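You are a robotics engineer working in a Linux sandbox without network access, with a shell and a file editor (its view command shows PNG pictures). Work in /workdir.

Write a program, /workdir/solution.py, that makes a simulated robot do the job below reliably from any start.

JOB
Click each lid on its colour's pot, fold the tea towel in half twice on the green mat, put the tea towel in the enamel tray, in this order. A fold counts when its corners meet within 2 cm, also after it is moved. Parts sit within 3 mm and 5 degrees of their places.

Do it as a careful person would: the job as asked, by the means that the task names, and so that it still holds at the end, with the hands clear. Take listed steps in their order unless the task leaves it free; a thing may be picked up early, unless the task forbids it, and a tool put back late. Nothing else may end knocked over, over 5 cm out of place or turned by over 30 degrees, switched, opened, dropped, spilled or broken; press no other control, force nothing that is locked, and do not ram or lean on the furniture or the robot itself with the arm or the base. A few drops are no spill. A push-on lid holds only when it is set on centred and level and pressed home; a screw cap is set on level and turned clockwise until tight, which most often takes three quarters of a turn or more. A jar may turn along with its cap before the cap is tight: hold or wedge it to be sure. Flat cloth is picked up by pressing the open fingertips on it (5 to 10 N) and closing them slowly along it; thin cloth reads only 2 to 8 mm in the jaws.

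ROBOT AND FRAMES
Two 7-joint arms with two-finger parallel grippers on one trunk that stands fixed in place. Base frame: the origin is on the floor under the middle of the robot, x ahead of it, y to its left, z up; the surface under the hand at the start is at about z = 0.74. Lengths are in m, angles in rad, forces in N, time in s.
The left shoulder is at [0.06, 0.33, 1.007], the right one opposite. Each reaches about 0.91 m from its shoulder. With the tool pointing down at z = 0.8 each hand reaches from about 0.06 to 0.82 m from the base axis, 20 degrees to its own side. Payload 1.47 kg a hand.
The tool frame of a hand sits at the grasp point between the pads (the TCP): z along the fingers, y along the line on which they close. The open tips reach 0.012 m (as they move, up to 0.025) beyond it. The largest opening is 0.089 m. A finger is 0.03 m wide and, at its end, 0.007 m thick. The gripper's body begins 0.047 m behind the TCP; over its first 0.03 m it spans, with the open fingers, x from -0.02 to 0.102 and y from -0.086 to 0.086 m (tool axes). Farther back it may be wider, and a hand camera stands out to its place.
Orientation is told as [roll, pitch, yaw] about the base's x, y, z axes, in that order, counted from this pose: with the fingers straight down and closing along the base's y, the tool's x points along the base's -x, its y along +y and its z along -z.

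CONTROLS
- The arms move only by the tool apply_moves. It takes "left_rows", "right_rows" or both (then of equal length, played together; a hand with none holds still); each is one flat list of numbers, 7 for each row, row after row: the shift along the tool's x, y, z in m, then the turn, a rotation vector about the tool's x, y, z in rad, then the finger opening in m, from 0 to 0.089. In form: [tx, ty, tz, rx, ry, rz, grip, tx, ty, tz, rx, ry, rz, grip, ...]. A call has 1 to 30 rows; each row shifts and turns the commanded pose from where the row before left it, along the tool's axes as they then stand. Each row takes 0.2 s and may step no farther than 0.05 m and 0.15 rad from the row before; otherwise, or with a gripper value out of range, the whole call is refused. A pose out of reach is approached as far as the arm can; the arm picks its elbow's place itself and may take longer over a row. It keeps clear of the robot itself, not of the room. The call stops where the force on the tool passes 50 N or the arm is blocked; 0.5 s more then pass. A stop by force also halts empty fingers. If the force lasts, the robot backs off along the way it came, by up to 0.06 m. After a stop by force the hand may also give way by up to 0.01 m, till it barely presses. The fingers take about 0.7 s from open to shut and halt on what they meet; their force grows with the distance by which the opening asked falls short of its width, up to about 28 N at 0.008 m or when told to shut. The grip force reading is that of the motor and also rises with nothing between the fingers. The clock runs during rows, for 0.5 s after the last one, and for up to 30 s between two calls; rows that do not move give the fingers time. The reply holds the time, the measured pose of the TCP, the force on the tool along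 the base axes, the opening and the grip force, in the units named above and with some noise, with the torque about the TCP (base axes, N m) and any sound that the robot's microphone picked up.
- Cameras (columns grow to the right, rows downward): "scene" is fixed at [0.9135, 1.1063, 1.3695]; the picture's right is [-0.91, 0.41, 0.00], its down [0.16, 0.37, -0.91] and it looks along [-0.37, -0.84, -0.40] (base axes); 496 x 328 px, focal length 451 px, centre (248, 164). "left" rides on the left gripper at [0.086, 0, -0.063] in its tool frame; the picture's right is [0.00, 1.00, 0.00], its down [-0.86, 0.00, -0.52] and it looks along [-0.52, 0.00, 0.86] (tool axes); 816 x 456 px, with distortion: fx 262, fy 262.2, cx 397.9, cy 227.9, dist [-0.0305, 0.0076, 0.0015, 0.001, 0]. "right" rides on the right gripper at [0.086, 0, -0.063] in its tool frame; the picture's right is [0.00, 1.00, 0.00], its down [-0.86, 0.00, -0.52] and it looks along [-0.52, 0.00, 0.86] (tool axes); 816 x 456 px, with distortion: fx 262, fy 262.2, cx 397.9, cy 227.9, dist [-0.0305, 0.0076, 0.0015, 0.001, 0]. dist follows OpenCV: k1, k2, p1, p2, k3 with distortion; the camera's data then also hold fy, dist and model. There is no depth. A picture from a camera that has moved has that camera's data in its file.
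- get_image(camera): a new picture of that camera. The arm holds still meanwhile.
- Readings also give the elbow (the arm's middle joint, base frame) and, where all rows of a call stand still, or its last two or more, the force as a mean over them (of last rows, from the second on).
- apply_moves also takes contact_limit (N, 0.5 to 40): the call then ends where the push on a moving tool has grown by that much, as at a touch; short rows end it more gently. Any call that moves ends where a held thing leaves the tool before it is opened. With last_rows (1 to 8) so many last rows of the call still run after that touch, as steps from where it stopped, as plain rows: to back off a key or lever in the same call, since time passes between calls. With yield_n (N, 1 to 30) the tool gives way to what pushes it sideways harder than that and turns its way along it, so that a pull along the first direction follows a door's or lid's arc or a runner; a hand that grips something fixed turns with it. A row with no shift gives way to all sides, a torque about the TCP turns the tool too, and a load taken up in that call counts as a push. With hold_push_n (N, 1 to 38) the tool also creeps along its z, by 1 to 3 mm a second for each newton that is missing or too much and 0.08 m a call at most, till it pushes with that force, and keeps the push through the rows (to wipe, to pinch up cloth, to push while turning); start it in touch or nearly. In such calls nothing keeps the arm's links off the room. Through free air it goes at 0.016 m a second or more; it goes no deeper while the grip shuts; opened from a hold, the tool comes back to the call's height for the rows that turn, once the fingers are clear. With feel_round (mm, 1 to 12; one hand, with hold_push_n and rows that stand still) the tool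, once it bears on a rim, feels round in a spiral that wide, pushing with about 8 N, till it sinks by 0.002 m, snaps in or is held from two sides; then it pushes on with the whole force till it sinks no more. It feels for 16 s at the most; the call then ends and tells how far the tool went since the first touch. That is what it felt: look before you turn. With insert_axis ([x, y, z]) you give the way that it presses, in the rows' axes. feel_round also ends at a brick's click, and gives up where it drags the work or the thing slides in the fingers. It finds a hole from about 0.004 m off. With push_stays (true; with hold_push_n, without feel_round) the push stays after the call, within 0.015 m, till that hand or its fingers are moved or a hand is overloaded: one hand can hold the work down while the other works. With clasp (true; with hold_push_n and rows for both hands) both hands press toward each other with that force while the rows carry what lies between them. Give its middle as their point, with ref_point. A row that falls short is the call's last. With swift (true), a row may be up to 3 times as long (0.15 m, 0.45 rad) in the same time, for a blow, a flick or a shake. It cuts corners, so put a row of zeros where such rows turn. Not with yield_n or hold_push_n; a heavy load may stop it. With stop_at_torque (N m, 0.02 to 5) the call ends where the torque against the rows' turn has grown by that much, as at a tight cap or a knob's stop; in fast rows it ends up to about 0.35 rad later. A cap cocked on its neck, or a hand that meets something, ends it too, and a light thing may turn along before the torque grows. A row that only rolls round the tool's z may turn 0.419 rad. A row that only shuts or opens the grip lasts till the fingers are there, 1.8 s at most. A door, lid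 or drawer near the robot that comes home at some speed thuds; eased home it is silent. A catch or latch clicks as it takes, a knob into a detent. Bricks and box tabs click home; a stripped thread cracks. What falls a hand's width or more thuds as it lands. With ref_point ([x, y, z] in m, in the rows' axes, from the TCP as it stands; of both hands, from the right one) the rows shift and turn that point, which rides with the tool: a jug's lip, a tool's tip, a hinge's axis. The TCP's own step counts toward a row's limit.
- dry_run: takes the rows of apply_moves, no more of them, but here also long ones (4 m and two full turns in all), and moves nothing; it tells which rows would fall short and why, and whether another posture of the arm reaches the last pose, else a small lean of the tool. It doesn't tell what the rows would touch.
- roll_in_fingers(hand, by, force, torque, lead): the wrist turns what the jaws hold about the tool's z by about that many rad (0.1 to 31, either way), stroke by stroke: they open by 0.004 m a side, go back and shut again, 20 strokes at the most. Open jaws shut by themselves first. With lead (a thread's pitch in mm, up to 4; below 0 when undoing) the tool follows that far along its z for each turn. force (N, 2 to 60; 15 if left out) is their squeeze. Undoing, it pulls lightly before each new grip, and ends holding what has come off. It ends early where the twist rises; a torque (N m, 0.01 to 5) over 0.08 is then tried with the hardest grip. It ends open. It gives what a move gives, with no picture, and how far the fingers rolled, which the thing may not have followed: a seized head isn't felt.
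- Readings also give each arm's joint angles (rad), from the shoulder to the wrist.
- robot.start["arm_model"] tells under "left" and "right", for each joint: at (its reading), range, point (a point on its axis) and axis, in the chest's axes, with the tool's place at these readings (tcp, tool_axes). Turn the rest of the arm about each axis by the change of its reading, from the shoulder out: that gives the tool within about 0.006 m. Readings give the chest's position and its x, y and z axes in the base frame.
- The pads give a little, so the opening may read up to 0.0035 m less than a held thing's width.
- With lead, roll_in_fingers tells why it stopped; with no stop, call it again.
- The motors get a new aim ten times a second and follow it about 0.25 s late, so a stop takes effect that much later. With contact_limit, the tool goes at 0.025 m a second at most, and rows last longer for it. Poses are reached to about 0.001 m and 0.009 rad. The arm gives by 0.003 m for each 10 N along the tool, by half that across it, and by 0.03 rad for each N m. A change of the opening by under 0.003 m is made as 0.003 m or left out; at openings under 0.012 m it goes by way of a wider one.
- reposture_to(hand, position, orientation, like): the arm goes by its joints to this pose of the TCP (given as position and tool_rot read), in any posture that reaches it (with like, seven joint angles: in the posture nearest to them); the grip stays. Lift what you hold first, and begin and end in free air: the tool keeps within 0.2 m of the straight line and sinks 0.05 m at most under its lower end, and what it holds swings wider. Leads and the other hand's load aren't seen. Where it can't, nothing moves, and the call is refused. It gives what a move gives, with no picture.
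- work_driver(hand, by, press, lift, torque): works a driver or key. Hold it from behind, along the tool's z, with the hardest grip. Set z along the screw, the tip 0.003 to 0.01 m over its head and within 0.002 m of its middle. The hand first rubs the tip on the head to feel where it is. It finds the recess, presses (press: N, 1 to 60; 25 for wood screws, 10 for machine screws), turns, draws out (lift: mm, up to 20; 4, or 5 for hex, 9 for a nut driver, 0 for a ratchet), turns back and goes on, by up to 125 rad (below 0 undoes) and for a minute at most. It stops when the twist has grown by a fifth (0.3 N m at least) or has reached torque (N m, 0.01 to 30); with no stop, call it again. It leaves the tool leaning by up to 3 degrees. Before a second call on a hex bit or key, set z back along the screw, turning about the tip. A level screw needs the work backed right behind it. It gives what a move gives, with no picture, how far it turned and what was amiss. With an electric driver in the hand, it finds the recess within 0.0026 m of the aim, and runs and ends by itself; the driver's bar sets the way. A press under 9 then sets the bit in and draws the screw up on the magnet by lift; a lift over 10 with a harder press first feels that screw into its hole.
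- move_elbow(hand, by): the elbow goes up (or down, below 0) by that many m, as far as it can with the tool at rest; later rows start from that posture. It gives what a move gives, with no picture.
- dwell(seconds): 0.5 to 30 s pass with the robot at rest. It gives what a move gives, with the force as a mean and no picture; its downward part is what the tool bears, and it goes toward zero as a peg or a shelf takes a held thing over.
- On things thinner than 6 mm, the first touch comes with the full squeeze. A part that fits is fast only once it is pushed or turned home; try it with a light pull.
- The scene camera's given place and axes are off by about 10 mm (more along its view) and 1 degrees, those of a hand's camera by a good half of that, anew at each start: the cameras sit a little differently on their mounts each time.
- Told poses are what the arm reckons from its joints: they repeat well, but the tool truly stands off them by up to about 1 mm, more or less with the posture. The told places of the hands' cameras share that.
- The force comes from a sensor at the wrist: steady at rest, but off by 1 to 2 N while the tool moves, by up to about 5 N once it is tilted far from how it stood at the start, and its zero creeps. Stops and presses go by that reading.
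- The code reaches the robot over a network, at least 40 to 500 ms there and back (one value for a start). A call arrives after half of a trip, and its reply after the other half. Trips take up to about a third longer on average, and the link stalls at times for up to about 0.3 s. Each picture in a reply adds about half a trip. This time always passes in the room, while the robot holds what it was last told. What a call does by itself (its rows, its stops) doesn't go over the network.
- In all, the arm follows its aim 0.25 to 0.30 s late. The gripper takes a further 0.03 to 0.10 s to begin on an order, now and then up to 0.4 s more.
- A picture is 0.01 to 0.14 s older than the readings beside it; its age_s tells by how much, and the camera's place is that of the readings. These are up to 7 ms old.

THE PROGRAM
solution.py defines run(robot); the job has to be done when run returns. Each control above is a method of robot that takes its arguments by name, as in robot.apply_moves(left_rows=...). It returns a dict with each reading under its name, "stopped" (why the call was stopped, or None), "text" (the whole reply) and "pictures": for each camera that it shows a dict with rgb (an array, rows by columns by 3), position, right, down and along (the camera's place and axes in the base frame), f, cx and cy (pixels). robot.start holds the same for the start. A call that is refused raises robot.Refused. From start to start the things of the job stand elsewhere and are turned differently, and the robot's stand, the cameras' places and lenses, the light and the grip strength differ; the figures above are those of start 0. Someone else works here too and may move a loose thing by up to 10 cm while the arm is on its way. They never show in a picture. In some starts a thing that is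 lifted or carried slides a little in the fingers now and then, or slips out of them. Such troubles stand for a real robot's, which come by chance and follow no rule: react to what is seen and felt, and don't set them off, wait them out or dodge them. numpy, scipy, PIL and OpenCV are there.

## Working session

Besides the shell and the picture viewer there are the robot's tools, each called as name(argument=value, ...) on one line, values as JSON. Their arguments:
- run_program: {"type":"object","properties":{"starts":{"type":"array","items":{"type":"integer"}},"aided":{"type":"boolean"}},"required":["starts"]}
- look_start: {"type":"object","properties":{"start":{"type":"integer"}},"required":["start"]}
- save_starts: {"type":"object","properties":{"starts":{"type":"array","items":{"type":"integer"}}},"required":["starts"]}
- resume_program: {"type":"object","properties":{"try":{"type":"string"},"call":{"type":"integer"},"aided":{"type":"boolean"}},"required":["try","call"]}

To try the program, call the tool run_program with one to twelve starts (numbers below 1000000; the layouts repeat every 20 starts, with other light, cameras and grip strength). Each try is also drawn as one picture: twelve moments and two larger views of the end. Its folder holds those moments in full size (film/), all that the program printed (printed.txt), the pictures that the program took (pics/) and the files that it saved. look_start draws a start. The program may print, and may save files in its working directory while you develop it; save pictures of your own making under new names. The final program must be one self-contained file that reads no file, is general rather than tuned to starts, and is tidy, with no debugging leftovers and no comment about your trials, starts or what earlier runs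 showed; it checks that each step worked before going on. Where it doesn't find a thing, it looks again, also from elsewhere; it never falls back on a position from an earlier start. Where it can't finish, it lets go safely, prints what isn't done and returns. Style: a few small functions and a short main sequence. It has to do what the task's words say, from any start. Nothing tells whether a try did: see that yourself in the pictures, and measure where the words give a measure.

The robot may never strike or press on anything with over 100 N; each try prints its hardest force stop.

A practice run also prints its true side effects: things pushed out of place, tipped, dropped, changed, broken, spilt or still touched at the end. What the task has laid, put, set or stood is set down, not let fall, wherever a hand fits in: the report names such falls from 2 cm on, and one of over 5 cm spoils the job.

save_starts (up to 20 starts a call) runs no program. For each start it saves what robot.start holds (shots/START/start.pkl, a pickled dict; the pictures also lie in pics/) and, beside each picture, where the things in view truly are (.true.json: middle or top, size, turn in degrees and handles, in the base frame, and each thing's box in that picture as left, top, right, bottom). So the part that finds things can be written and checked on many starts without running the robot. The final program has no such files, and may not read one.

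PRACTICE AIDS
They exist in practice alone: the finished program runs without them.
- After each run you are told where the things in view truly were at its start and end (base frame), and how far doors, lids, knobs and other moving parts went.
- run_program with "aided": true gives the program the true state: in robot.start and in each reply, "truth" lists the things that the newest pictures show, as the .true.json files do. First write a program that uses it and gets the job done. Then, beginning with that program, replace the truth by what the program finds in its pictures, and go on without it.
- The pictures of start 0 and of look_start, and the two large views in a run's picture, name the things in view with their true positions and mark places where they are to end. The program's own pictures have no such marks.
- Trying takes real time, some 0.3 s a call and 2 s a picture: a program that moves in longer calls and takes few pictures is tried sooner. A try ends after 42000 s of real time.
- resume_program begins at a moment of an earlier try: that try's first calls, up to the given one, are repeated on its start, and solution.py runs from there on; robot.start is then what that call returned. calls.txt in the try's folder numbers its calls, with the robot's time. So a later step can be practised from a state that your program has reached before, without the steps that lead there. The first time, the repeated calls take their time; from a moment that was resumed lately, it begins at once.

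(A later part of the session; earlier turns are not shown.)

```bash
cd /workdir; cat src/4_towel_sight.py src/6_towel.py
```

```text
# ---------------------------------------------------------------- seeing the towel

LONG, SHORT = 0.433, 0.313      # the towel's edges
STRIPES = 0.038                 # how far its pairs of stripes run from the short edges
Tip = namedtuple('Tip', 'index place inward sharp clean long_edge')


def towel_outline(view, middle, half, z, mat):
    """The towel's outline within a box, anticlockwise and evenly spaced; empty if it isn't there."""
    cells = grid(middle - half, middle + half, CELL)
    red, blue = view.tint[..., 0], view.tint[..., 1]
    yellow = opened((blue < -0.22) & (red > -0.12) & (red < -0.41 * blue) & (view.light > 20), 1)
    yellow = view.read(yellow, cells, z) > 0.5
    not_mat = view.read((red > -0.15) & (view.light > 12), cells, z) > 0.5
    on_mat = (abs(cells - mat) < MAT_HALF - 0.008).all(-1) & (cells[..., 1] < mat[1] + 0.28)
    body = biggest(closed(yellow, 6))
    nearby = morphed(body, cv2.MORPH_DILATE, 20)
    mask = biggest(opened(closed(not_mat & np.where(on_mat, nearby, body) | body & yellow, 1), 1))
    if mask.sum() * CELL ** 2 < 0.005:
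        return np.zeros((0, 2))
    points = cells[0, 0] + border(mask)[:, ::-1] * CELL
    points = (points + np.roll(points, 1, 0) + np.roll(points, -1, 0)) / 3
    run = np.cumsum(norm(points - np.roll(points, 1, 0), axis=1))
    points = np.stack([np.interp(np.arange(0, run[-1], CELL), run, p, period=run[-1]) for p in points.T], 1)
    return points if cv2.contourArea(points.astype(np.float32), True) > 0 else points[::-1]


def fit_line(points):
    """Middle, direction (first to last) and scatter of points along a line."""
    middle = points.mean(0)
    _, sizes, axes = np.linalg.svd(points - middle, full_matrices=False)
    return middle, axes[0] * np.sign(axes[0] @ (points[-1] - points[0])), sizes[1] / np.sqrt(len(points))


def striped(view, corner, short_edge, long_edge):
    """0 to 1: how clearly the stripes run beside this edge of a corner."""
    spots = grid((0.006, -0.03), (0.04, 0.031), CELL) + [0, STRIPES]
    redness = np.median(view.read(view.tint[..., 0], corner + spots @ [short_edge, long_edge], TABLE + 0.004), 0)
    return np.clip((redness[10:21].mean() - max(redness[:7].mean(), redness[-6:].mean())) / 0.08, 0, 1)


def tips(outline, view):
    """The points that jut out; 'clean' rates each as a true corner that lies flat."""
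    def opening(span):
        ahead, behind = unit(np.roll(outline, -span, 0) - outline), unit(np.roll(outline, span, 0) - outline)
        return (heading(behind.T) - heading(ahead.T)) % (2 * PI), unit(ahead + behind)

    jut, inward = 0.7 * opening(10)[0] + 0.3 * opening(25)[0], opening(15)[1]
    found = []
    for i in np.flatnonzero((jut < 2.55) & (jut == np.min([np.roll(jut, k) for k in range(-14, 15)], 0))):
        (p, a, scatter_a), (q, b, scatter_b) = [
            fit_line(np.take(outline, i + way * np.arange(4, 22), 0, mode='wrap')) for way in (1, -1)]
        square, long_edge, corner = bell(a @ b, 0.35), a, outline[i]
        if square > 0.1:
            corner = p + a * np.linalg.solve(np.c_[a, -b], q - p)[0]
            square *= bell(max(scatter_a, scatter_b), 0.0025) * bell(norm(corner - outline[i]), 0.015)
            marks = striped(view, corner, a, b), striped(view, corner, b, a)
            square, long_edge = square * abs(marks[0] - marks[1]), b if marks[0] > marks[1] else a
        found.append(Tip(i, outline[i], inward[i], np.clip(2.55 - jut[i], 0, 1), square, long_edge))
    return found


def lies_beyond(outline, pair):
    """Whether the towel lies on the far side of the line between two tips."""
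    return (outline.mean(0) - pair['left'].place) @ across(pair['right'].place - pair['left'].place) > 0


def best_pair(outline, found):
    """The tips for the two hands: the ends of a long edge if possible, else far-flung ones."""
    def rating(pair):
        left, right = pair['left'], pair['right']
        span, way = norm(right.place - left.place), unit(right.place - left.place)
        overreach = sum(max(norm(from_shoulder(hand, pinch_point(pair[hand]))) - 0.71, 0) for hand in HANDS)
        if span < 0.33 or overreach > 0.04 or way[1] > -0.3:
            return 0
        between = np.roll(outline, -left.index, 0)[:(right.index - left.index) % len(outline)]
        straight = bell(np.percentile(abs((between - left.place) @ across(way)), 80), 0.02)
        pointing = left.clean * bell(norm(left.long_edge - way), 0.3) + right.clean * bell(norm(right.long_edge + way), 0.3)
        edge = (3 if lies_beyond(outline, pair) else 1.5) * pointing + 2 * straight
        return edge * bell(span - 0.42, 0.09) + 0.2 * (left.sharp + right.sharp) + 8 * (min(span, 0.5) - 0.38) - 20 * overreach

    pair = max(({'left': left, 'right': right} for left in found for right in found), key=rating, default=None)
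    return pair if pair and rating(pair) > 0.3 else None


def pinch_point(tip, inset=0.024):
    return tip.place + inset * tip.inward


Sheet = namedtuple('Sheet', 'middle along length widths near far')


def as_sheet(outline):
    """The outline taken as a rectangle: 'along' is its long axis (leftward), and 'widths' and 'near'
    give its width and its near edge's points at even steps from the right end to the left."""
    along = long_axis(outline)
    away = -across(along)
    s, t = outline @ along, outline @ away
    ends = np.percentile(s, [4, 96])
    stations = np.linspace(ends[0] + 0.025, ends[1] - 0.025, 21)
    near, far = np.array([[f(t[abs(s - k) < 0.003]) for k in stations] for f in (np.min, np.max)])
    middle = ends.mean() * along + np.median(near + far) / 2 * away
    edges = [np.outer(stations, along) + np.outer(edge, away) for edge in (near, far)]
    return Sheet(middle, along, ends[1] - ends[0], far - near, *edges)


def exit_point(outline, start, way):
    """Where the line from start along way leaves the outline."""
    close = abs((outline - start) @ across(way)) < 0.012
    reach = (outline[close] - start) @ way
    return start + way * np.median(reach[reach > reach.max() - 0.01])


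def sheet_corners(outline):
    """The corners of a spread towel as {(hand, edge): (tip, inward, shortfall)}; edge is -1 near, 1 far.
    The shortfall is how far the tip stays inside the rectangle that the towel's edges mark."""
    sheet = as_sheet(outline)
    x = fit_rectangle(outline, [LONG / 2, SHORT / 2], np.r_[sheet.middle, heading(sheet.along)])
    found = {}
    for hand in HANDS:
        for edge in (-1, 1):
            sideways, forward = SIDE[hand] * towards(x[2]), -edge * across(towards(x[2]))
            outward = unit(sideways + forward)
            beyond = (outline - x[:2] - sideways * LONG / 2 - forward * SHORT / 2) @ outward
            found[hand, edge] = outline[beyond > beyond.max() - 0.002].mean(0), -outward, -beyond.max()
    return found


# ---------------------------------------------------------------- handling the towel

def work_spot(rig):
    """Where the middle of the towel's near edge is laid: on the mat and in reach of both hands."""
    return max(rig.mat[0] - MAT_HALF[0] + 0.02, 0.37), np.clip(-0.2, rig.mat[1] + 0.02, rig.mat[1] + 0.07)


def look_at_mat(rig):
    """Lifts both hands clear; gives the towel's outline and the view."""
    aims = {'left': at('left', rig.mat + [-0.1, 0.5], 1.02, PI),
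            'right': camera_over([max(rig.mat[0] - 0.05, 0.46), rig.mat[1]], 0.5, -PI)}
    rig.go({hand: [rig.nudged(hand, z=max(0, 0.9 - rig.pose(hand)[2])), aims[hand]] for hand in HANDS},
           grip=OPEN, swift=True)
    view = rig.view('right')
    return towel_outline(view, rig.mat, MAT_HALF + 0.1, TABLE + 0.003, rig.mat), view


def squeeze(rig, hands, opening, force):
    """Presses the open fingertips on the cloth and closes them slowly."""
    gaps = [opening, *np.arange(opening, 0.0135, -0.005), 0, 0, 0, 0]
    rig.grip.update(dict.fromkeys(hands, 0))
    rows = [[0.0002 * (-1) ** k, 0, 0, 0, 0, 0, gap] for k, gap in enumerate(gaps)]
    rig.play(dict.fromkeys(hands, rows), hold_push_n=force)


def widen(rig, outward, opening, force=6):
    """Presses the fingertips on the cloth and parts them: one stays, one strokes it {hand: outward}."""
    rows = {}
    for hand, way in outward.items():
        pose = rig.pose(hand)
        gaps = np.r_[[rig.grip[hand]] * 3, np.linspace(max(rig.grip[hand] + 0.005, 0.014), opening, 10), opening]
        path = np.c_[np.outer(gaps / 2, way), -0.0115 * (gaps / 0.085) ** 3] @ tool_axes(pose[3], pose[4:])
        path[1::2, 0] += 0.0002
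        rows[hand] = np.c_[np.diff(path, axis=0), np.zeros((len(gaps) - 1, 3)), gaps[1:]]
    rig.grip.update(dict.fromkeys(outward, opening))
    rig.play(rows, hold_push_n=force)
    rig.go({hand: [rig.pose(hand) + [0, 0, 0.04, 0, 0, 0]] for hand in outward})


def come_down(rig, poses, opening):
    rig.go({hand: [at(hand, pose, pose[2] + 0.06, pose[3])] for hand, pose in poses.items()}, grip=opening, swift=True)
    rig.go({hand: [pose] for hand, pose in poses.items()}, step=0.03)


def pinch(rig, spots, opening=0.045, force=7):
    """Pinches up the cloth at {hand: (xy, yaw)}; tells whether every hand got some."""
    come_down(rig, {hand: touching(hand, xy, TABLE + 0.03, yaw) for hand, (xy, yaw) in spots.items()}, opening)
    squeeze(rig, spots, opening, force)
    return rig.holds(*spots)


def smooth(rig, corners):
    """Pulls the creases out of corners {hand: (tip, inward, _)}, then strokes their tips flat."""
    outward = {hand: -inward for hand, (_, inward, _) in corners.items()}
    for inset, opening, tilt in ((0.028, 0.045, 0), (0.04, 0.014, 0.035)):
        poses = {}
        for hand, (tip, inward, _) in corners.items():
            yaw = yaw_closing_along(hand, heading(inward), tip)
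            poses[hand] = touching(hand, tip + inset * inward, TABLE + 0.029, yaw, -0.035 * inward)
            poses[hand][4:] -= tilt * inward
        come_down(rig, poses, opening)
        widen(rig, outward, 0.085)


def pinch_tips(rig, found, turn):
    """Pinches {hand: tip}, a little deeper after a miss; the wrists keep room for a later turn."""
    for inset in (0.024, 0.033):
        pinch(rig, {hand: (pinch_point(tip, inset), yaw_closing_along(hand, heading(tip.inward), tip.place, turn))
                    for hand, tip in found.items() if not rig.holds(hand)})
        if rig.holds(*found):
            return True
    return False


def let_go(rig, hands, onward=(0, 0)):
    rig.fingers(hands, [0.015, 0.028])
    rig.go({hand: [rig.nudged(hand, *onward, 0.03)] for hand in hands}, step=0.015)


def put_down(rig):
    """Lowers whatever cloth is still held on to the mat and opens the hands."""
    for hand in HANDS:
        pose = rig.pose(hand)
        if rig.holds(hand) and pose[2] > TABLE + 0.06:
            spot = [work_spot(rig)[0] + 0.1, rig.mat[1] + 0.12 * SIDE[hand]]
            rig.go({hand: [at(hand, spot, pose[2], pose[3]), at(hand, spot, TABLE + 0.045, pose[3])]})
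    shut = [hand for hand in HANDS if rig.grip[hand] == 0]
    if shut:
        let_go(rig, shut)


def drag_out(rig, tip):
    """Lifts the towel by one tip, so that it falls open, and trails it along the mat."""
    turn = (PI / 2 - heading(tip.inward) + PI / 2) % PI - PI / 2
    if pinch_tips(rig, {'right': tip}, turn):
        x, y, yaw = work_spot(rig)[0] + 0.1, rig.mat[1], rig.pose('right')[3]
        lift = [rig.nudged('right', z=0.02), at('right', (tip.place + rig.mat) / 2, 1.05, yaw),
                at('right', (x + 0.04, y + 0.23), 1.31, yaw + turn)]
        path = ((x + 0.04, y + 0.23), 1.27), ((x, y - 0.24), 0.8), ((x, y - 0.27), 0.775)
        if rig.go({'right': lift}):
            rig.go({'right': [at('right', spot, z, yaw + turn) for spot, z in path]})
    put_down(rig)


def lay_out(rig, depth, slack, way):
    """Lifts what both hands hold, draws it taut and lays it on the mat, moving along x that way (1 or -1)."""
    left, right = rig.pose('left'), rig.pose('right')
    span, turn = norm(left[:2] - right[:2]) - 0.012, PI / 2 - heading(left - right)
    yaw = {'left': left[3] + turn, 'right': right[3] + turn}

    def poses(*path):
        return {hand: [at(hand, (x, middle + SIDE[hand] * span / 2), z, yaw[hand]) for x, z in path]
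                for hand in HANDS}

    (near, middle), closer = work_spot(rig), 0.006 * unit(left - right)[:2]
    ways = poses((near + 0.05, TABLE + depth + 0.09))
    for hand in HANDS:
        ways[hand][:0] = [rig.nudged(hand, *(-SIDE[hand] * closer), height) for height in (0.015, 0.08)]
    if not rig.go(ways) or not rig.holds(*HANDS):
        return False
    rig.go({'right': [rig.nudged('right', y=-0.09)]}, step=0.005, contact_limit=2)
    span = rig.pose('left')[1] - rig.pose('right')[1] - slack
    if span > 0.43 and depth > SHORT / 2:
        depth -= 0.04
    farthest = 0.06 + np.sqrt(0.85 ** 2 - (middle - 0.13) ** 2)
    start, end = (near - 0.11, near + depth) if way > 0 else (min(near + depth + 0.135, farthest), near + 0.025)
    top = TABLE + depth + 0.035
    path = (start, top + 0.04), (start + 0.01 * way, top), (end - 0.04 * way, TABLE + 0.055), (end, TABLE + 0.034)
    if not rig.holds(*HANDS) or not rig.go(poses(*path)) or not rig.holds(*HANDS):
        return False
    if way > 0:
        let_go(rig, HANDS, (0.025, 0))
    else:
        widen(rig, {hand: across(towards(yaw[hand])) * np.sign(np.sin(yaw[hand])) for hand in HANDS}, 0.055)
    rig.free_edge = -way
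    return True


def free_edge(rig, sheet):
    return sheet.near if rig.free_edge < 0 else sheet.far


def lies_flat(rig, outline):
    sheet = as_sheet(outline)
    return (abs(sheet.length - LONG) < 0.015 and sheet.along[1] > 0.9 and sheet.widths.min() > SHORT - 0.035
            and fit_line(free_edge(rig, sheet))[2] < 0.005)


def smoothed(rig, outline):
    """Smooths the corners of the spread towel; gives its outline once they all lie square, else None."""
    due = sheet_corners(outline)
    for _ in range(3):
        for edge in (-1, 1):
            corners = {hand: due[hand, edge] for hand in HANDS if (hand, edge) in due}
            if corners:
                smooth(rig, corners)
        outline, _ = look_at_mat(rig)
        if not len(outline) or not lies_flat(rig, outline):
            return None
        due = {key: corner for key, corner in sheet_corners(outline).items() if corner[2] > 0.009}
        if not due:
            return outline
    return None


def spread(rig, tangled):
    """Spreads the towel on the mat and gives its outline; a tangled one is first shaken out."""
    pair, turn_over = None, False
    for _ in range(12):
        outline, view = look_at_mat(rig)
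        if not len(outline):
            continue
        if lies_flat(rig, outline) and not turn_over:
            outline, turn_over = smoothed(rig, outline), True
            if outline is not None:
                return outline
            continue
        found = tips(outline, view)
        pair = None if tangled or pair and area(outline) < 0.05 else best_pair(outline, found)
        if pair:
            neat = area(outline) > 0.095 and lies_beyond(outline, pair) and not turn_over
            if pinch_tips(rig, pair, PI / 2 - heading(pair['left'].place - pair['right'].place)):
                lay_out(rig, SHORT - 0.03, 0.01, -1 if neat else 1)
            put_down(rig)
        else:
            drag_out(rig, max(found, key=lambda tip: tip.clean + 2 * norm(tip.place - outline.mean(0))
                              - 20 * max(norm(from_shoulder('right', pinch_point(tip))) - 0.71, 0)))
        tangled = turn_over = False
    raise Unfinished('the towel could not be spread out')


def fold_first(rig, outline):
    """Lifts the towel by the ends of its long middle line and lays it down doubled."""
    sheet = as_sheet(outline)
    middle = free_edge(rig, sheet) + rig.free_edge * across(sheet.along) * SHORT / 2
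    turn = PI / 2 - heading(sheet.along)
    spots = {}
    for hand, end in zip(HANDS, (middle[-3:], middle[:3])):
        outward = SIDE[hand] * sheet.along
        xy = exit_point(outline, end.mean(0), outward) - 0.022 * outward
        spots[hand] = xy, yaw_closing_along(hand, heading(across(outward)), xy, turn)
    done = pinch(rig, spots) and lay_out(rig, SHORT / 2 - 0.01, 0.005, 1)
    put_down(rig)
    return done


def middle_line(outline):
    """Both ends (right, left) of the line that runs along the middle of a folded towel."""
    sheet = as_sheet(outline)
    middle, along, _ = fit_line((sheet.near + sheet.far) / 2)
    return exit_point(outline, middle, -along), exit_point(outline, middle, along)


def astride(centre, along, height, apart=0.049):
    """Poses of both hands on a line across the towel, the left one nearer; they lean to keep apart."""
    tilt, poses = np.clip(1.6 * (centre[0] - 0.5), 0, 0.16), {}
    for hand in HANDS:
        outward, lean = SIDE[hand] * across(along), 0.25 + SIDE[hand] * tilt
        yaw = heading(along) - PI + SIDE[hand] * PI / 2
        poses[hand] = at(hand, centre + apart * outward, TABLE + height + 0.015 * np.sin(lean), yaw, -lean * outward)
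    return poses


def go_both(rig, *stops, **options):
    return rig.go({hand: [poses[hand] for poses in stops] for hand in HANDS}, **options)


def gather(rig, hands, opening, grip):
    """Pinches up a ridge of all layers; the fingers ease off the mat before they shut."""
    gaps = np.r_[[opening] * 2, np.linspace(opening, 0.021, 12), 0.021]
    rig.play(dict.fromkeys(hands, [[0.0002 * (-1) ** k, 0, 0, 0, 0, 0, gap] for k, gap in enumerate(gaps)]), hold_push_n=8)
    rig.go({hand: [rig.pose(hand) + [0, 0, 0.0035, 0, 0, 0]] for hand in hands}, grip=0.021)
    rig.fingers(hands, [0.014, grip])
```

```bash
cd /workdir; cat src/2_sight.py src/3_round_sight.py src/5_lids.py
```

```text
# ---------------------------------------------------------------- cameras

MAT_TINT = np.array([-0.44, -0.17])     # log(red / green), log(blue / green) under white light
CELL = 0.002                            # the grain of plans drawn from pictures


class View:
    """A hand camera's picture and geometry; mount (shift, turn) and cast are the camera's errors."""

    def __init__(self, picture, mount, cast):
        self.rgb = picture['rgb']
        self.lens = np.array([[picture['f'], 0, picture['cx']], [0, picture['fy'], picture['cy']], [0, 0, 1.0]])
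        self.dist = np.array(picture['dist'], float)
        self.told_axes = Rot.from_matrix(np.array([picture[k] for k in ('right', 'down', 'along')]).T).as_matrix()
        self.told_place = np.array(picture['position'], float)
        self.correct(mount)
        smooth = cv2.GaussianBlur(self.rgb.astype(np.float32), (0, 0), 0.8)
        self.light = smooth[..., 1]
        self.tint = np.log((smooth[..., ::2] + 4) / (smooth[..., 1:2] + 4)) - cast
        red, blue = np.moveaxis(self.tint + cast, -1, 0)
        self.mat = biggest(closed((red < -0.2) & (blue < 0.15) & (blue - red > 0.12) & (self.light > 25), 1))
        self.mat_tints = (self.tint + cast)[self.mat]

    def correct(self, mount):
        self.place = self.told_place + self.told_axes @ mount[:3]
        self.axes = self.told_axes @ Rot.from_rotvec(mount[3:]).as_matrix()

    def pixel(self, points):
        local = (np.asarray(points, float) - self.place) @ self.axes
        x, y = np.moveaxis(np.clip(local[..., :2] / np.maximum(local[..., 2:], 1e-6), -2.2, 2.2), -1, 0)
        k1, k2, p1, p2, k3 = self.dist
        r2 = x * x + y * y
        radial = 1 + r2 * (k1 + r2 * (k2 + r2 * k3))
        u = x * radial + 2 * p1 * x * y + p2 * (r2 + 2 * x * x)
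        v = y * radial + p1 * (r2 + 2 * y * y) + 2 * p2 * x * y
        return np.stack([u, v], -1) * np.diag(self.lens)[:2] + self.lens[:2, 2]

    def rays(self, pixels):
        flat = cv2.undistortPoints(np.asarray(pixels, float).reshape(-1, 1, 2), self.lens, self.dist)[:, 0]
        return np.c_[flat, np.ones(len(flat))]

    def ground(self, rays, z):
        way = rays @ self.axes.T
        return self.place[:2] + way[:, :2] * (z - self.place[2]) / np.minimum(way[:, 2:], -1e-3)

    def read(self, image, xy, z):
        """The values of an image (of this picture's shape) at points of a level plane."""
        pixels = self.pixel(np.concatenate([xy, np.full_like(xy[..., :1], z)], -1))
        return sample(image, pixels)


def sample(image, pixels):
    spots = np.asarray(pixels, np.float32).reshape(len(pixels), -1, 2)
    values = cv2.remap(image.astype(np.float32), spots, None, cv2.INTER_LINEAR)
    return values.reshape(pixels.shape[:-1] + image.shape[2:])


def grid(low, high, cell):
    return np.stack(np.meshgrid(*[np.arange(a, b, cell) for a, b in zip(low, high)], indexing='ij'), -1)


def morphed(mask, how, radius):
    ball = cv2.getStructuringElement(cv2.MORPH_ELLIPSE, (2 * radius + 1,) * 2)
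    return cv2.morphologyEx(mask.astype(np.uint8), how, ball) > 0


def closed(mask, radius):
    return morphed(mask, cv2.MORPH_CLOSE, radius)


def opened(mask, radius):
    return morphed(mask, cv2.MORPH_OPEN, radius)


def biggest(mask):
    count, labels, stats, _ = cv2.connectedComponentsWithStats(mask.astype(np.uint8), connectivity=4)
    return labels == 1 + np.argmax(stats[1:, 4]) if count > 1 else mask


def border(mask):
    """The (column, row) points round a mask's one patch."""
    found = cv2.findContours(mask.astype(np.uint8), cv2.RETR_EXTERNAL, cv2.CHAIN_APPROX_NONE)[0]
    return max(found, key=len)[:, 0].astype(float) if found else np.zeros((0, 2))


def area(outline):
    return cv2.contourArea(outline.astype(np.float32))


def long_axis(outline):
    """The direction (leftward) of the longer side of the least rectangle round an outline."""
    _, (a, b), turn = cv2.minAreaRect(outline.astype(np.float32))
    along = towards(np.radians(turn) + (PI / 2 if b > a else 0))
    return along * np.sign(along[1] or 1)


def softened(misfit):
    """Residuals for a least-squares fit that outliers hardly pull."""
    return np.sign(misfit) * np.sqrt(np.log1p(misfit ** 2))


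def mat_edge(view):
    """Rays to the points where the mat meets wood."""
    points = border(view.mat)
    if len(points) < 50:
        return np.zeros((0, 3))
    normal = unit(np.roll(points, -4, 0) - np.roll(points, 4, 0))[:, ::-1] * [-1, 1]
    steps = np.arange(-4, 5.01, 0.5)
    colours = sample(view.rgb, points[:, None] + steps[:, None] * normal[:, None])
    redness = colours[..., 0] - colours[..., 1]
    inner, outer = redness[:, :3].mean(1), redness[:, -3:].mean(1)
    share = np.clip((redness - inner[:, None]) / np.maximum(outer - inner, 1)[:, None], 0, 1)
    edge = points + (steps[-1] + 0.25 - 0.5 * share.sum(1))[:, None] * normal
    red, green, blue = (colours[:, -3:].mean(1) + 4).T
    half = np.array(view.mat.shape[::-1]) / 2
    good = (red > 1.12 * green) & (green > 1.15 * blue) & (outer - inner > 25) & (abs(points - half) < half - 7).all(1)
    return view.rays(edge[good][::2]) if good.any() else np.zeros((0, 3))


def calibrate(rig, views):
    """Fits the mat's place and the cameras' errors to the mat as seen in [(hand, view), ...]."""
    edges = [mat_edge(view) for _, view in views]
    cells = grid((0, -1), (1.3, 0.7), 0.004)
    green = biggest(opened(np.max([view.read(view.mat, cells, TABLE) > 0.5 for _, view in views], 0), 3))
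    if green.sum() < 5000:
        raise Unfinished('the green mat is not in sight')
    middle, _, turn = cv2.minAreaRect(cells[green].astype(np.float32))
    x = np.r_[np.zeros(12), middle, (np.radians(turn) + PI / 4) % (PI / 2) - PI / 4, 0, 0]
    spread = np.tile([0.005] * 3 + [0.01] * 3, 2)

    def cost(x, scale):
        misfit = []
        for (hand, view), rays in zip(views, edges):
            k = HANDS.index(hand)
            view.correct(x[6 * k:6 * k + 6])
            points = view.ground(rays, TABLE)
            off = (abs((points - x[12:14]) @ np.c_[towards(x[14]), across(towards(x[14]))]) - MAT_HALF).max(1)
            distance = np.hypot(norm(points - view.place[:2], axis=1), view.place[2] - TABLE)
            misfit.append(off * 0.4 / distance - x[15 + k])
        return np.r_[0.5 * softened(np.concatenate(misfit) / scale), x[:12] / spread, x[15:] / 0.0003]

    for scale in (0.01, 0.003, 0.001, 0.0005):
        x = least_squares(cost, x, x_scale=0.003, max_nfev=15, args=(scale,)).x
    rig.mount, rig.mat = {'left': x[:6], 'right': x[6:12]}, x[12:14]
    for hand in HANDS:
        rig.cast[hand] = np.median(np.concatenate([view.mat_tints for own, view in views if own == hand]), 0) - MAT_TINT


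# ---------------------------------------------------------------- seeing the lids, the pots and the tray

TINTS = {'wood': (0.21, -0.31), 'mat': MAT_TINT, 'plain': (0, 0),
         'pink': (0.35, 0.2), 'green': (-0.5, -0.47), 'red': (0.8, -0.03)}
COLOURS = 'red', 'green', 'pink', 'white', 'black'
Round = namedtuple('Round', 'radius height z')      # z: the usual height of its middle
LID, POT = Round(0.021, 0.016, 0.757), Round(0.0175, 0.026, 0.776)
PITCH = 0.056                                       # from pot to pot in the rack
TRAY_HALF, TRAY_FLOOR, TRAY_RIM = np.array([0.15, 0.1175]), 0.753, 0.774
RING = towards(np.arange(96) * PI / 48).T


def colour_masks(view):
    """For each of TINTS and COLOURS, the pixels that show it."""
    nearest = np.argmin([norm(view.tint - tint, axis=-1) for tint in TINTS.values()], 0)
    nearest[(view.light < 35) & (norm(view.tint, axis=-1) < 0.3)] = list(TINTS).index('plain')
    masks = {name: nearest == k for k, name in enumerate(TINTS)}
    return dict(masks, white=masks['plain'] & (view.light > 85), black=masks['plain'] & (view.light < 135))


def rims(pose, shape):
    """Points round both rims of a cylinder; its pose is [x, y, z, turn about x, turn about y]."""
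    points = np.c_[np.r_[RING, RING] * shape.radius, np.repeat([0.5, -0.5], len(RING)) * shape.height]
    return Rot.from_rotvec([*pose[3:], 0]).apply(points) + pose[:3]


def outline_reach(view, own, behind, points, span):
    """Directions in the picture, and how far along each the thing near these points reaches."""
    ways, pixels = RING[::2], view.pixel(points)
    edge = pixels[np.argmax(pixels @ ways.T, 0)]
    steps = np.arange(-span - 2.5, span + 2.6, 0.5)
    lines = edge[:, None] + steps[:, None] * ways[:, None]
    colours = sample(view.rgb, lines)
    change = norm(colours[:, 6:-4] - colours[:, 4:-6], axis=2)
    rating = change * sample(own, lines)[:, :-10] * sample(behind, lines)[:, 10:]
    best = rating.argmax(1)[:, None]
    weight = np.maximum(change - np.take_along_axis(change, best, 1) / 2, 0) * (abs(np.arange(change.shape[1]) - best) <= 3)
    reach = (edge * ways).sum(1) + weight @ steps[5:-5] / np.maximum(weight.sum(1), 1e-6)
    return ways[rating.max(1) > 5], reach[rating.max(1) > 5]


def fit_round(view, colour, shape, guess, spread):
    """The pose of a lid or pot near a guess, and the share of its outline that bears it out."""
    masks = colour_masks(view)
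    own, behind = masks[colour], ~masks[colour] & ~masks['black']
    scaled = np.zeros(5)
    for span, scale in ((0.01, 2), (0.005, 1), (0.002, 0.5)):
        span = np.ceil(span * view.lens[0, 0] / norm(view.place - guess[:3]))
        ways, reach = outline_reach(view, own, behind, rims(guess + scaled * spread, shape), span)

        def misfit(x):
            return (view.pixel(rims(guess + x * spread, shape)) @ ways.T).max(0) - reach

        scaled = least_squares(lambda x: np.r_[softened(misfit(x) / scale), x], scaled, max_nfev=20).x
    return guess + scaled * spread, np.sum(abs(misfit(scaled)) < 1) / 48


def spot_scores(plans, shape):
    """For each colour and cell, how well a round thing of this shape explains the plans of all views."""
    radius = norm(grid((-0.036, -0.036), (0.037, 0.037), CELL), axis=-1)
    inside, around = radius < shape.radius - 0.003, abs(radius - shape.radius - 0.01) < 0.004
    kernel = inside / inside.sum() - 1.3 * around / around.sum()
    return {colour: np.min([cv2.filter2D(plan[colour], -1, kernel) for plan in plans], 0) for colour in COLOURS}


def find_set(views, middle):
    """Where the pots and the loose lids are around this point, each as {colour: xy}."""
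    cells = grid(middle - [0.2, 0.36], middle + [0.25, 0.36], CELL)
    masks = [colour_masks(view) for view in views]
    pots, lids = [spot_scores([{colour: view.read(mask[colour], cells, shape.z) for colour in COLOURS}
                               for view, mask in zip(views, masks)], shape) for shape in (POT, LID)]
    any_pot = np.max(list(pots.values()), 0).clip(0)

    def rack(angle):
        slots = np.round(np.outer(np.arange(-2, 3), towards(angle)) * PITCH / CELL).astype(int)
        total = sum(np.roll(any_pot, -slot, (0, 1)) for slot in slots)
        return total.max(), (slots + np.unravel_index(total.argmax(), total.shape)) % total.shape

    score, slots = max(map(rack, np.arange(0, PI, 0.015)), key=lambda found: found[0])
    if score < 2:
        return {}, {}
    slots = tuple(slots.T)
    order = linear_sum_assignment([-pots[colour][slots] for colour in COLOURS])[1]
    loose = norm(cells[:, :, None] - cells[slots], axis=-1).min(-1) > 0.03
    lids = {colour: (score * loose).ravel() for colour, score in lids.items()}
    return (dict(zip(COLOURS, cells[slots][order])),
            {colour: cells.reshape(-1, 2)[score.argmax()] for colour, score in lids.items() if score.max() > 0.35})


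def fit_rectangle(outline, half, guess):
    """[x, y, heading of its first axis] of the rectangle of this half size that an outline follows best."""
    def misfit(x):
        local = (outline - x[:2]) @ np.c_[towards(x[2]), across(towards(x[2]))]
        return softened((abs(local) - half).max(1) / 0.002)

    return least_squares(misfit, guess, x_scale=0.003).x


def find_tray(view):
    """The middle of the tray and the direction of its length (leftward), or None."""
    cells = grid(view.place[:2] - 0.35, view.place[:2] + 0.35, CELL)
    white = opened(closed(view.read(colour_masks(view)['white'], cells, TRAY_RIM) > 0.5, 2), 8)
    for patch in cv2.findContours(white.astype(np.uint8), cv2.RETR_EXTERNAL, cv2.CHAIN_APPROX_NONE)[0]:
        outline = cells[patch[:, 0, 1], patch[:, 0, 0]]
        if abs(area(outline) / (4 * TRAY_HALF.prod()) - 1) < 0.15:
            x = fit_rectangle(outline, TRAY_HALF, np.r_[outline.mean(0), heading(long_axis(outline))])
            return x[:2], towards(x[2])
    return None
# ---------------------------------------------------------------- first look, and the lids

LID_YAW = 1.5 * PI      # the camera then looks along the table, away from the light
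UNDER_TCP = 0.0172      # how far below the TCP the middle of a held lid is
SEATED = 0.789          # the middle of a lid that sits on its pot


def survey(rig):
    """Finds the mat and calibrates both hand cameras on it."""
    views = [(hand, View(rig.robot.start['pictures'][hand], np.zeros(6), 0)) for hand in HANDS]

    def look(left, right):
        rig.go({'left': [left], 'right': [right]}, swift=True)
        views.extend((hand, rig.view(hand)) for hand in HANDS)

    look(at('left', (0.4, 0.33), 1.1, PI, np.array([0.2, 0])), at('right', (0.45, -0.22), 1.15, -PI, np.array([0.35, 0])))
    calibrate(rig, views)
    look(at('left', rig.mat + [-0.18, 0.39], 0.95, PI / 2), camera_over(rig.mat + [-0.1, -0.05], 0.47, -PI / 2))
    look(camera_over(rig.mat + [-0.03, 0.28], 0.45, PI), camera_over(rig.mat + [-0.05, -0.12], 0.45, -PI))
    look(at('left', rig.mat + [-0.18, 0.57], 0.95, 1.5 * PI), camera_over(rig.mat + [-0.1, -0.1], 0.4, -1.5 * PI))
    calibrate(rig, views)


def look_down(rig, xy, height, yaw=LID_YAW, tip=0.45):
    """The left camera's view from that high above a point."""
    clear = rig.nudged('left', z=max(0, 0.85 - rig.pose('left')[2]))
    rig.go({'left': [clear, camera_over(xy, height, yaw, tip)]}, swift=True)
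    return rig.view('left')


def look_for_set(rig, wanted):
    """The pots and the loose lids; looks from elsewhere too while a wanted lid isn't found."""
    for shift in ((-0.15, 0.49), (-0.1, 0.42), (-0.05, 0.58), (0.05, 0.4)):
        middle = rig.mat + shift
        pots, lids = find_set([look_down(rig, middle + [0, y], 0.36) for y in (0.1, -0.05)], middle)
        if pots and all(colour in lids for colour in wanted):
            break
    if not pots:
        raise Unfinished('the pots are not in sight')
    return pots, lids


def look_closely(rig, colour, shape, xy, yaw=LID_YAW):
    """The exact place of a lid or pot, seen from straight above; None if it is no longer there."""
    view = look_down(rig, xy, shape.z + 0.17 - TABLE, yaw, 0.25)
    pose, share = fit_round(view, colour, shape, np.r_[xy, shape.z, 0, 0], np.array([0.02, 0.02, 0.005, 0, 0]))
    return pose[:2] if share > 0.6 else None


def true_up(rig, pots):
    """Corrects the left camera's place by seeing one pot from opposite sides."""
    for colour in ('pink', 'red', 'green'):
        turned, usual = [look_closely(rig, colour, POT, pots[colour], yaw) for yaw in (LID_YAW - PI, LID_YAW)]
        if turned is not None and usual is not None:
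            rig.mount['left'][:3] += rig.view('left').told_axes.T @ np.r_[turned - usual, 0] / 2
            return


def roomy_yaw(xy, lids, pots):
    """The yaw at which the open fingers round this lid keep clear of the other lids and the rack."""
    finger = grid((-0.015, 0.028), (0.016, 0.037), 0.005).reshape(-1, 2)

    def rating(yaw):
        points = xy + np.r_[finger, -finger] @ [towards(yaw), across(towards(yaw))]
        room = [norm(points - place, axis=1).min() - radius
                for places, radius in ((lids, LID.radius), (pots, 0.036)) for place in places]
        return min(*room, 0.007) - 0.001 * abs(yaw - LID_YAW)

    return max(LID_YAW + np.arange(-12, 4) * 0.2, key=rating)


def touch_down(rig, xy, z, force):
    """Lowers the left hand toward z until it meets something; gives the height that it reached."""
    rig.go({'left': [at('left', xy, z, rig.pose('left')[3])]}, step=0.003, contact_limit=force)
    return rig.pose('left')[2]


def holds_lid(rig):
    return rig.grip['left'] < 2 * LID.radius and abs(rig.gap('left') - 0.043) < 0.005


def pick_lid(rig, colour, xy, yaw):
    """Picks up a lid; gives how far it sits from the TCP toward the yaw, or None unless it is held level."""
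    rig.go({'left': [at('left', xy, z, yaw) for z in (0.83, 0.797)]}, grip=0.056)
    if touch_down(rig, xy, TABLE + 0.018, 3) > 0.778:
        return None
    rig.go({'left': [at('left', xy, rig.pose('left')[2] + 0.0025, yaw)]})
    rig.fingers(['left'], [0.048, 0.03])
    offset = (xy - rig.pose('left')[:2]) @ towards(yaw)
    rig.go({'left': [at('left', xy, 0.81, yaw)]}, step=0.02)
    guess = np.r_[rig.pose('left')[:3] - [0, 0, UNDER_TCP], 0, 0]
    pose, share = fit_round(rig.view('left'), colour, LID, guess, np.array([0.004, 0.004, 0.003, 0.3, 0.3]))
    level = share > 0.25 and norm(pose[3:]) < 0.1 and norm((pose - guess)[:3]) < 0.007
    return offset if holds_lid(rig) and level and rig.gap('left') < 0.0434 else None


def carry_lid(rig, xy, yaw, pots):
    """Carries the lid there, no higher than the pots on its way require."""
    start = rig.pose('left')
    path = np.linspace(start, at('left', xy, 0.8, yaw), int(norm(start[:2] - xy) / 0.025) + 2)
    path[:, 2] = [0.828 if min(norm(pose[:2] - pot) for pot in pots) < 0.075 else 0.81 for pose in path]
    return rig.go({'left': list(path)}) and holds_lid(rig)


def release_lid(rig):
    rig.fingers(['left'], [0.056])
    rig.go({'left': [rig.nudged('left', z=0.03)]}, step=0.02)


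def set_lid_down(rig, xy, pots):
    """Sets the lid down flat, to be picked up anew."""
    if carry_lid(rig, xy, LID_YAW, pots):
        touch_down(rig, xy, TABLE + 0.02, 6)
    release_lid(rig)


def seat_lid(rig, xy):
    """Lowers the lid on to its pot, feeling round if it meets the rim; tells whether it sits."""
    rig.go({'left': [at('left', xy, 0.819, rig.pose('left')[3])]})
    if touch_down(rig, xy, SEATED + UNDER_TCP - 0.005, 4) > SEATED + UNDER_TCP + 0.003:
        rig.play({'left': [[0] * 6 + [rig.grip['left']]] * 3}, hold_push_n=10, feel_round=4)
    return abs(rig.pose('left')[2] - SEATED - UNDER_TCP) < 0.0035


def press_lid(rig, xy, snaps):
    """Presses on the lid with the fingertips until it clicks; tells whether it did."""
    for force in (20, 38):
        if rig.snaps == snaps:
            rig.fingers(['left'], [0.02])
            rig.go({'left': [at('left', xy, SEATED + 0.038, rig.pose('left')[3])]})
            rig.play({'left': [[0] * 6 + [0.02]] * 8}, hold_push_n=force)
    return rig.snaps > snaps


def fit_lid(rig, colour, pots, lids, flat_places):
    """One go at clicking a lid on its pot; one that isn't held level is set down flat instead."""
    pot = look_closely(rig, colour, POT, pots[colour])
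    lid = None if pot is None else look_closely(rig, colour, LID, lids[colour])
    if lid is None:
        return False
    others = [place for other, place in lids.items() if other != colour]
    offset = pick_lid(rig, colour, lid, roomy_yaw(lid, others, pots.values()))
    if offset is not None:
        flat_places.append(lid)
        yaw = LID_YAW + heading(long_axis(np.array(list(pots.values())))) - PI / 2
        aim, snaps = pot - offset * towards(yaw), rig.snaps
        if carry_lid(rig, aim, yaw, pots.values()) and (seat_lid(rig, aim) or rig.snaps > snaps):
            release_lid(rig)
            return press_lid(rig, pot, snaps)
    if holds_lid(rig):
        free = [place for place in flat_places if all(norm(place - other) > 0.055 for other in others)]
        set_lid_down(rig, min(free, key=lambda place: norm(place - rig.pose('left')[:2])), pots.values())
    else:
        release_lid(rig)
    return False


def click_lids(rig):
    """Clicks each lid on its pot, the ones near the middle of the rack first."""
    due, flat_places = set(COLOURS), [rig.mat + [-0.17, 0.26], rig.mat + [-0.05, 0.26]]
    pots, lids = look_for_set(rig, due)
    true_up(rig, pots)
    for _ in range(20):
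        middle = np.mean(list(pots.values()), 0)
        colour = min(due & set(lids), key=lambda name: norm(lids[name] - middle), default=None)
        if colour and fit_lid(rig, colour, pots, lids, flat_places):
            due.remove(colour)
            del lids[colour]
        else:
            pots, lids = look_for_set(rig, due)
        if not due:
            return
    raise Unfinished('not clicked on: the ' + ', '.join(sorted(due)) + ' lid')
```

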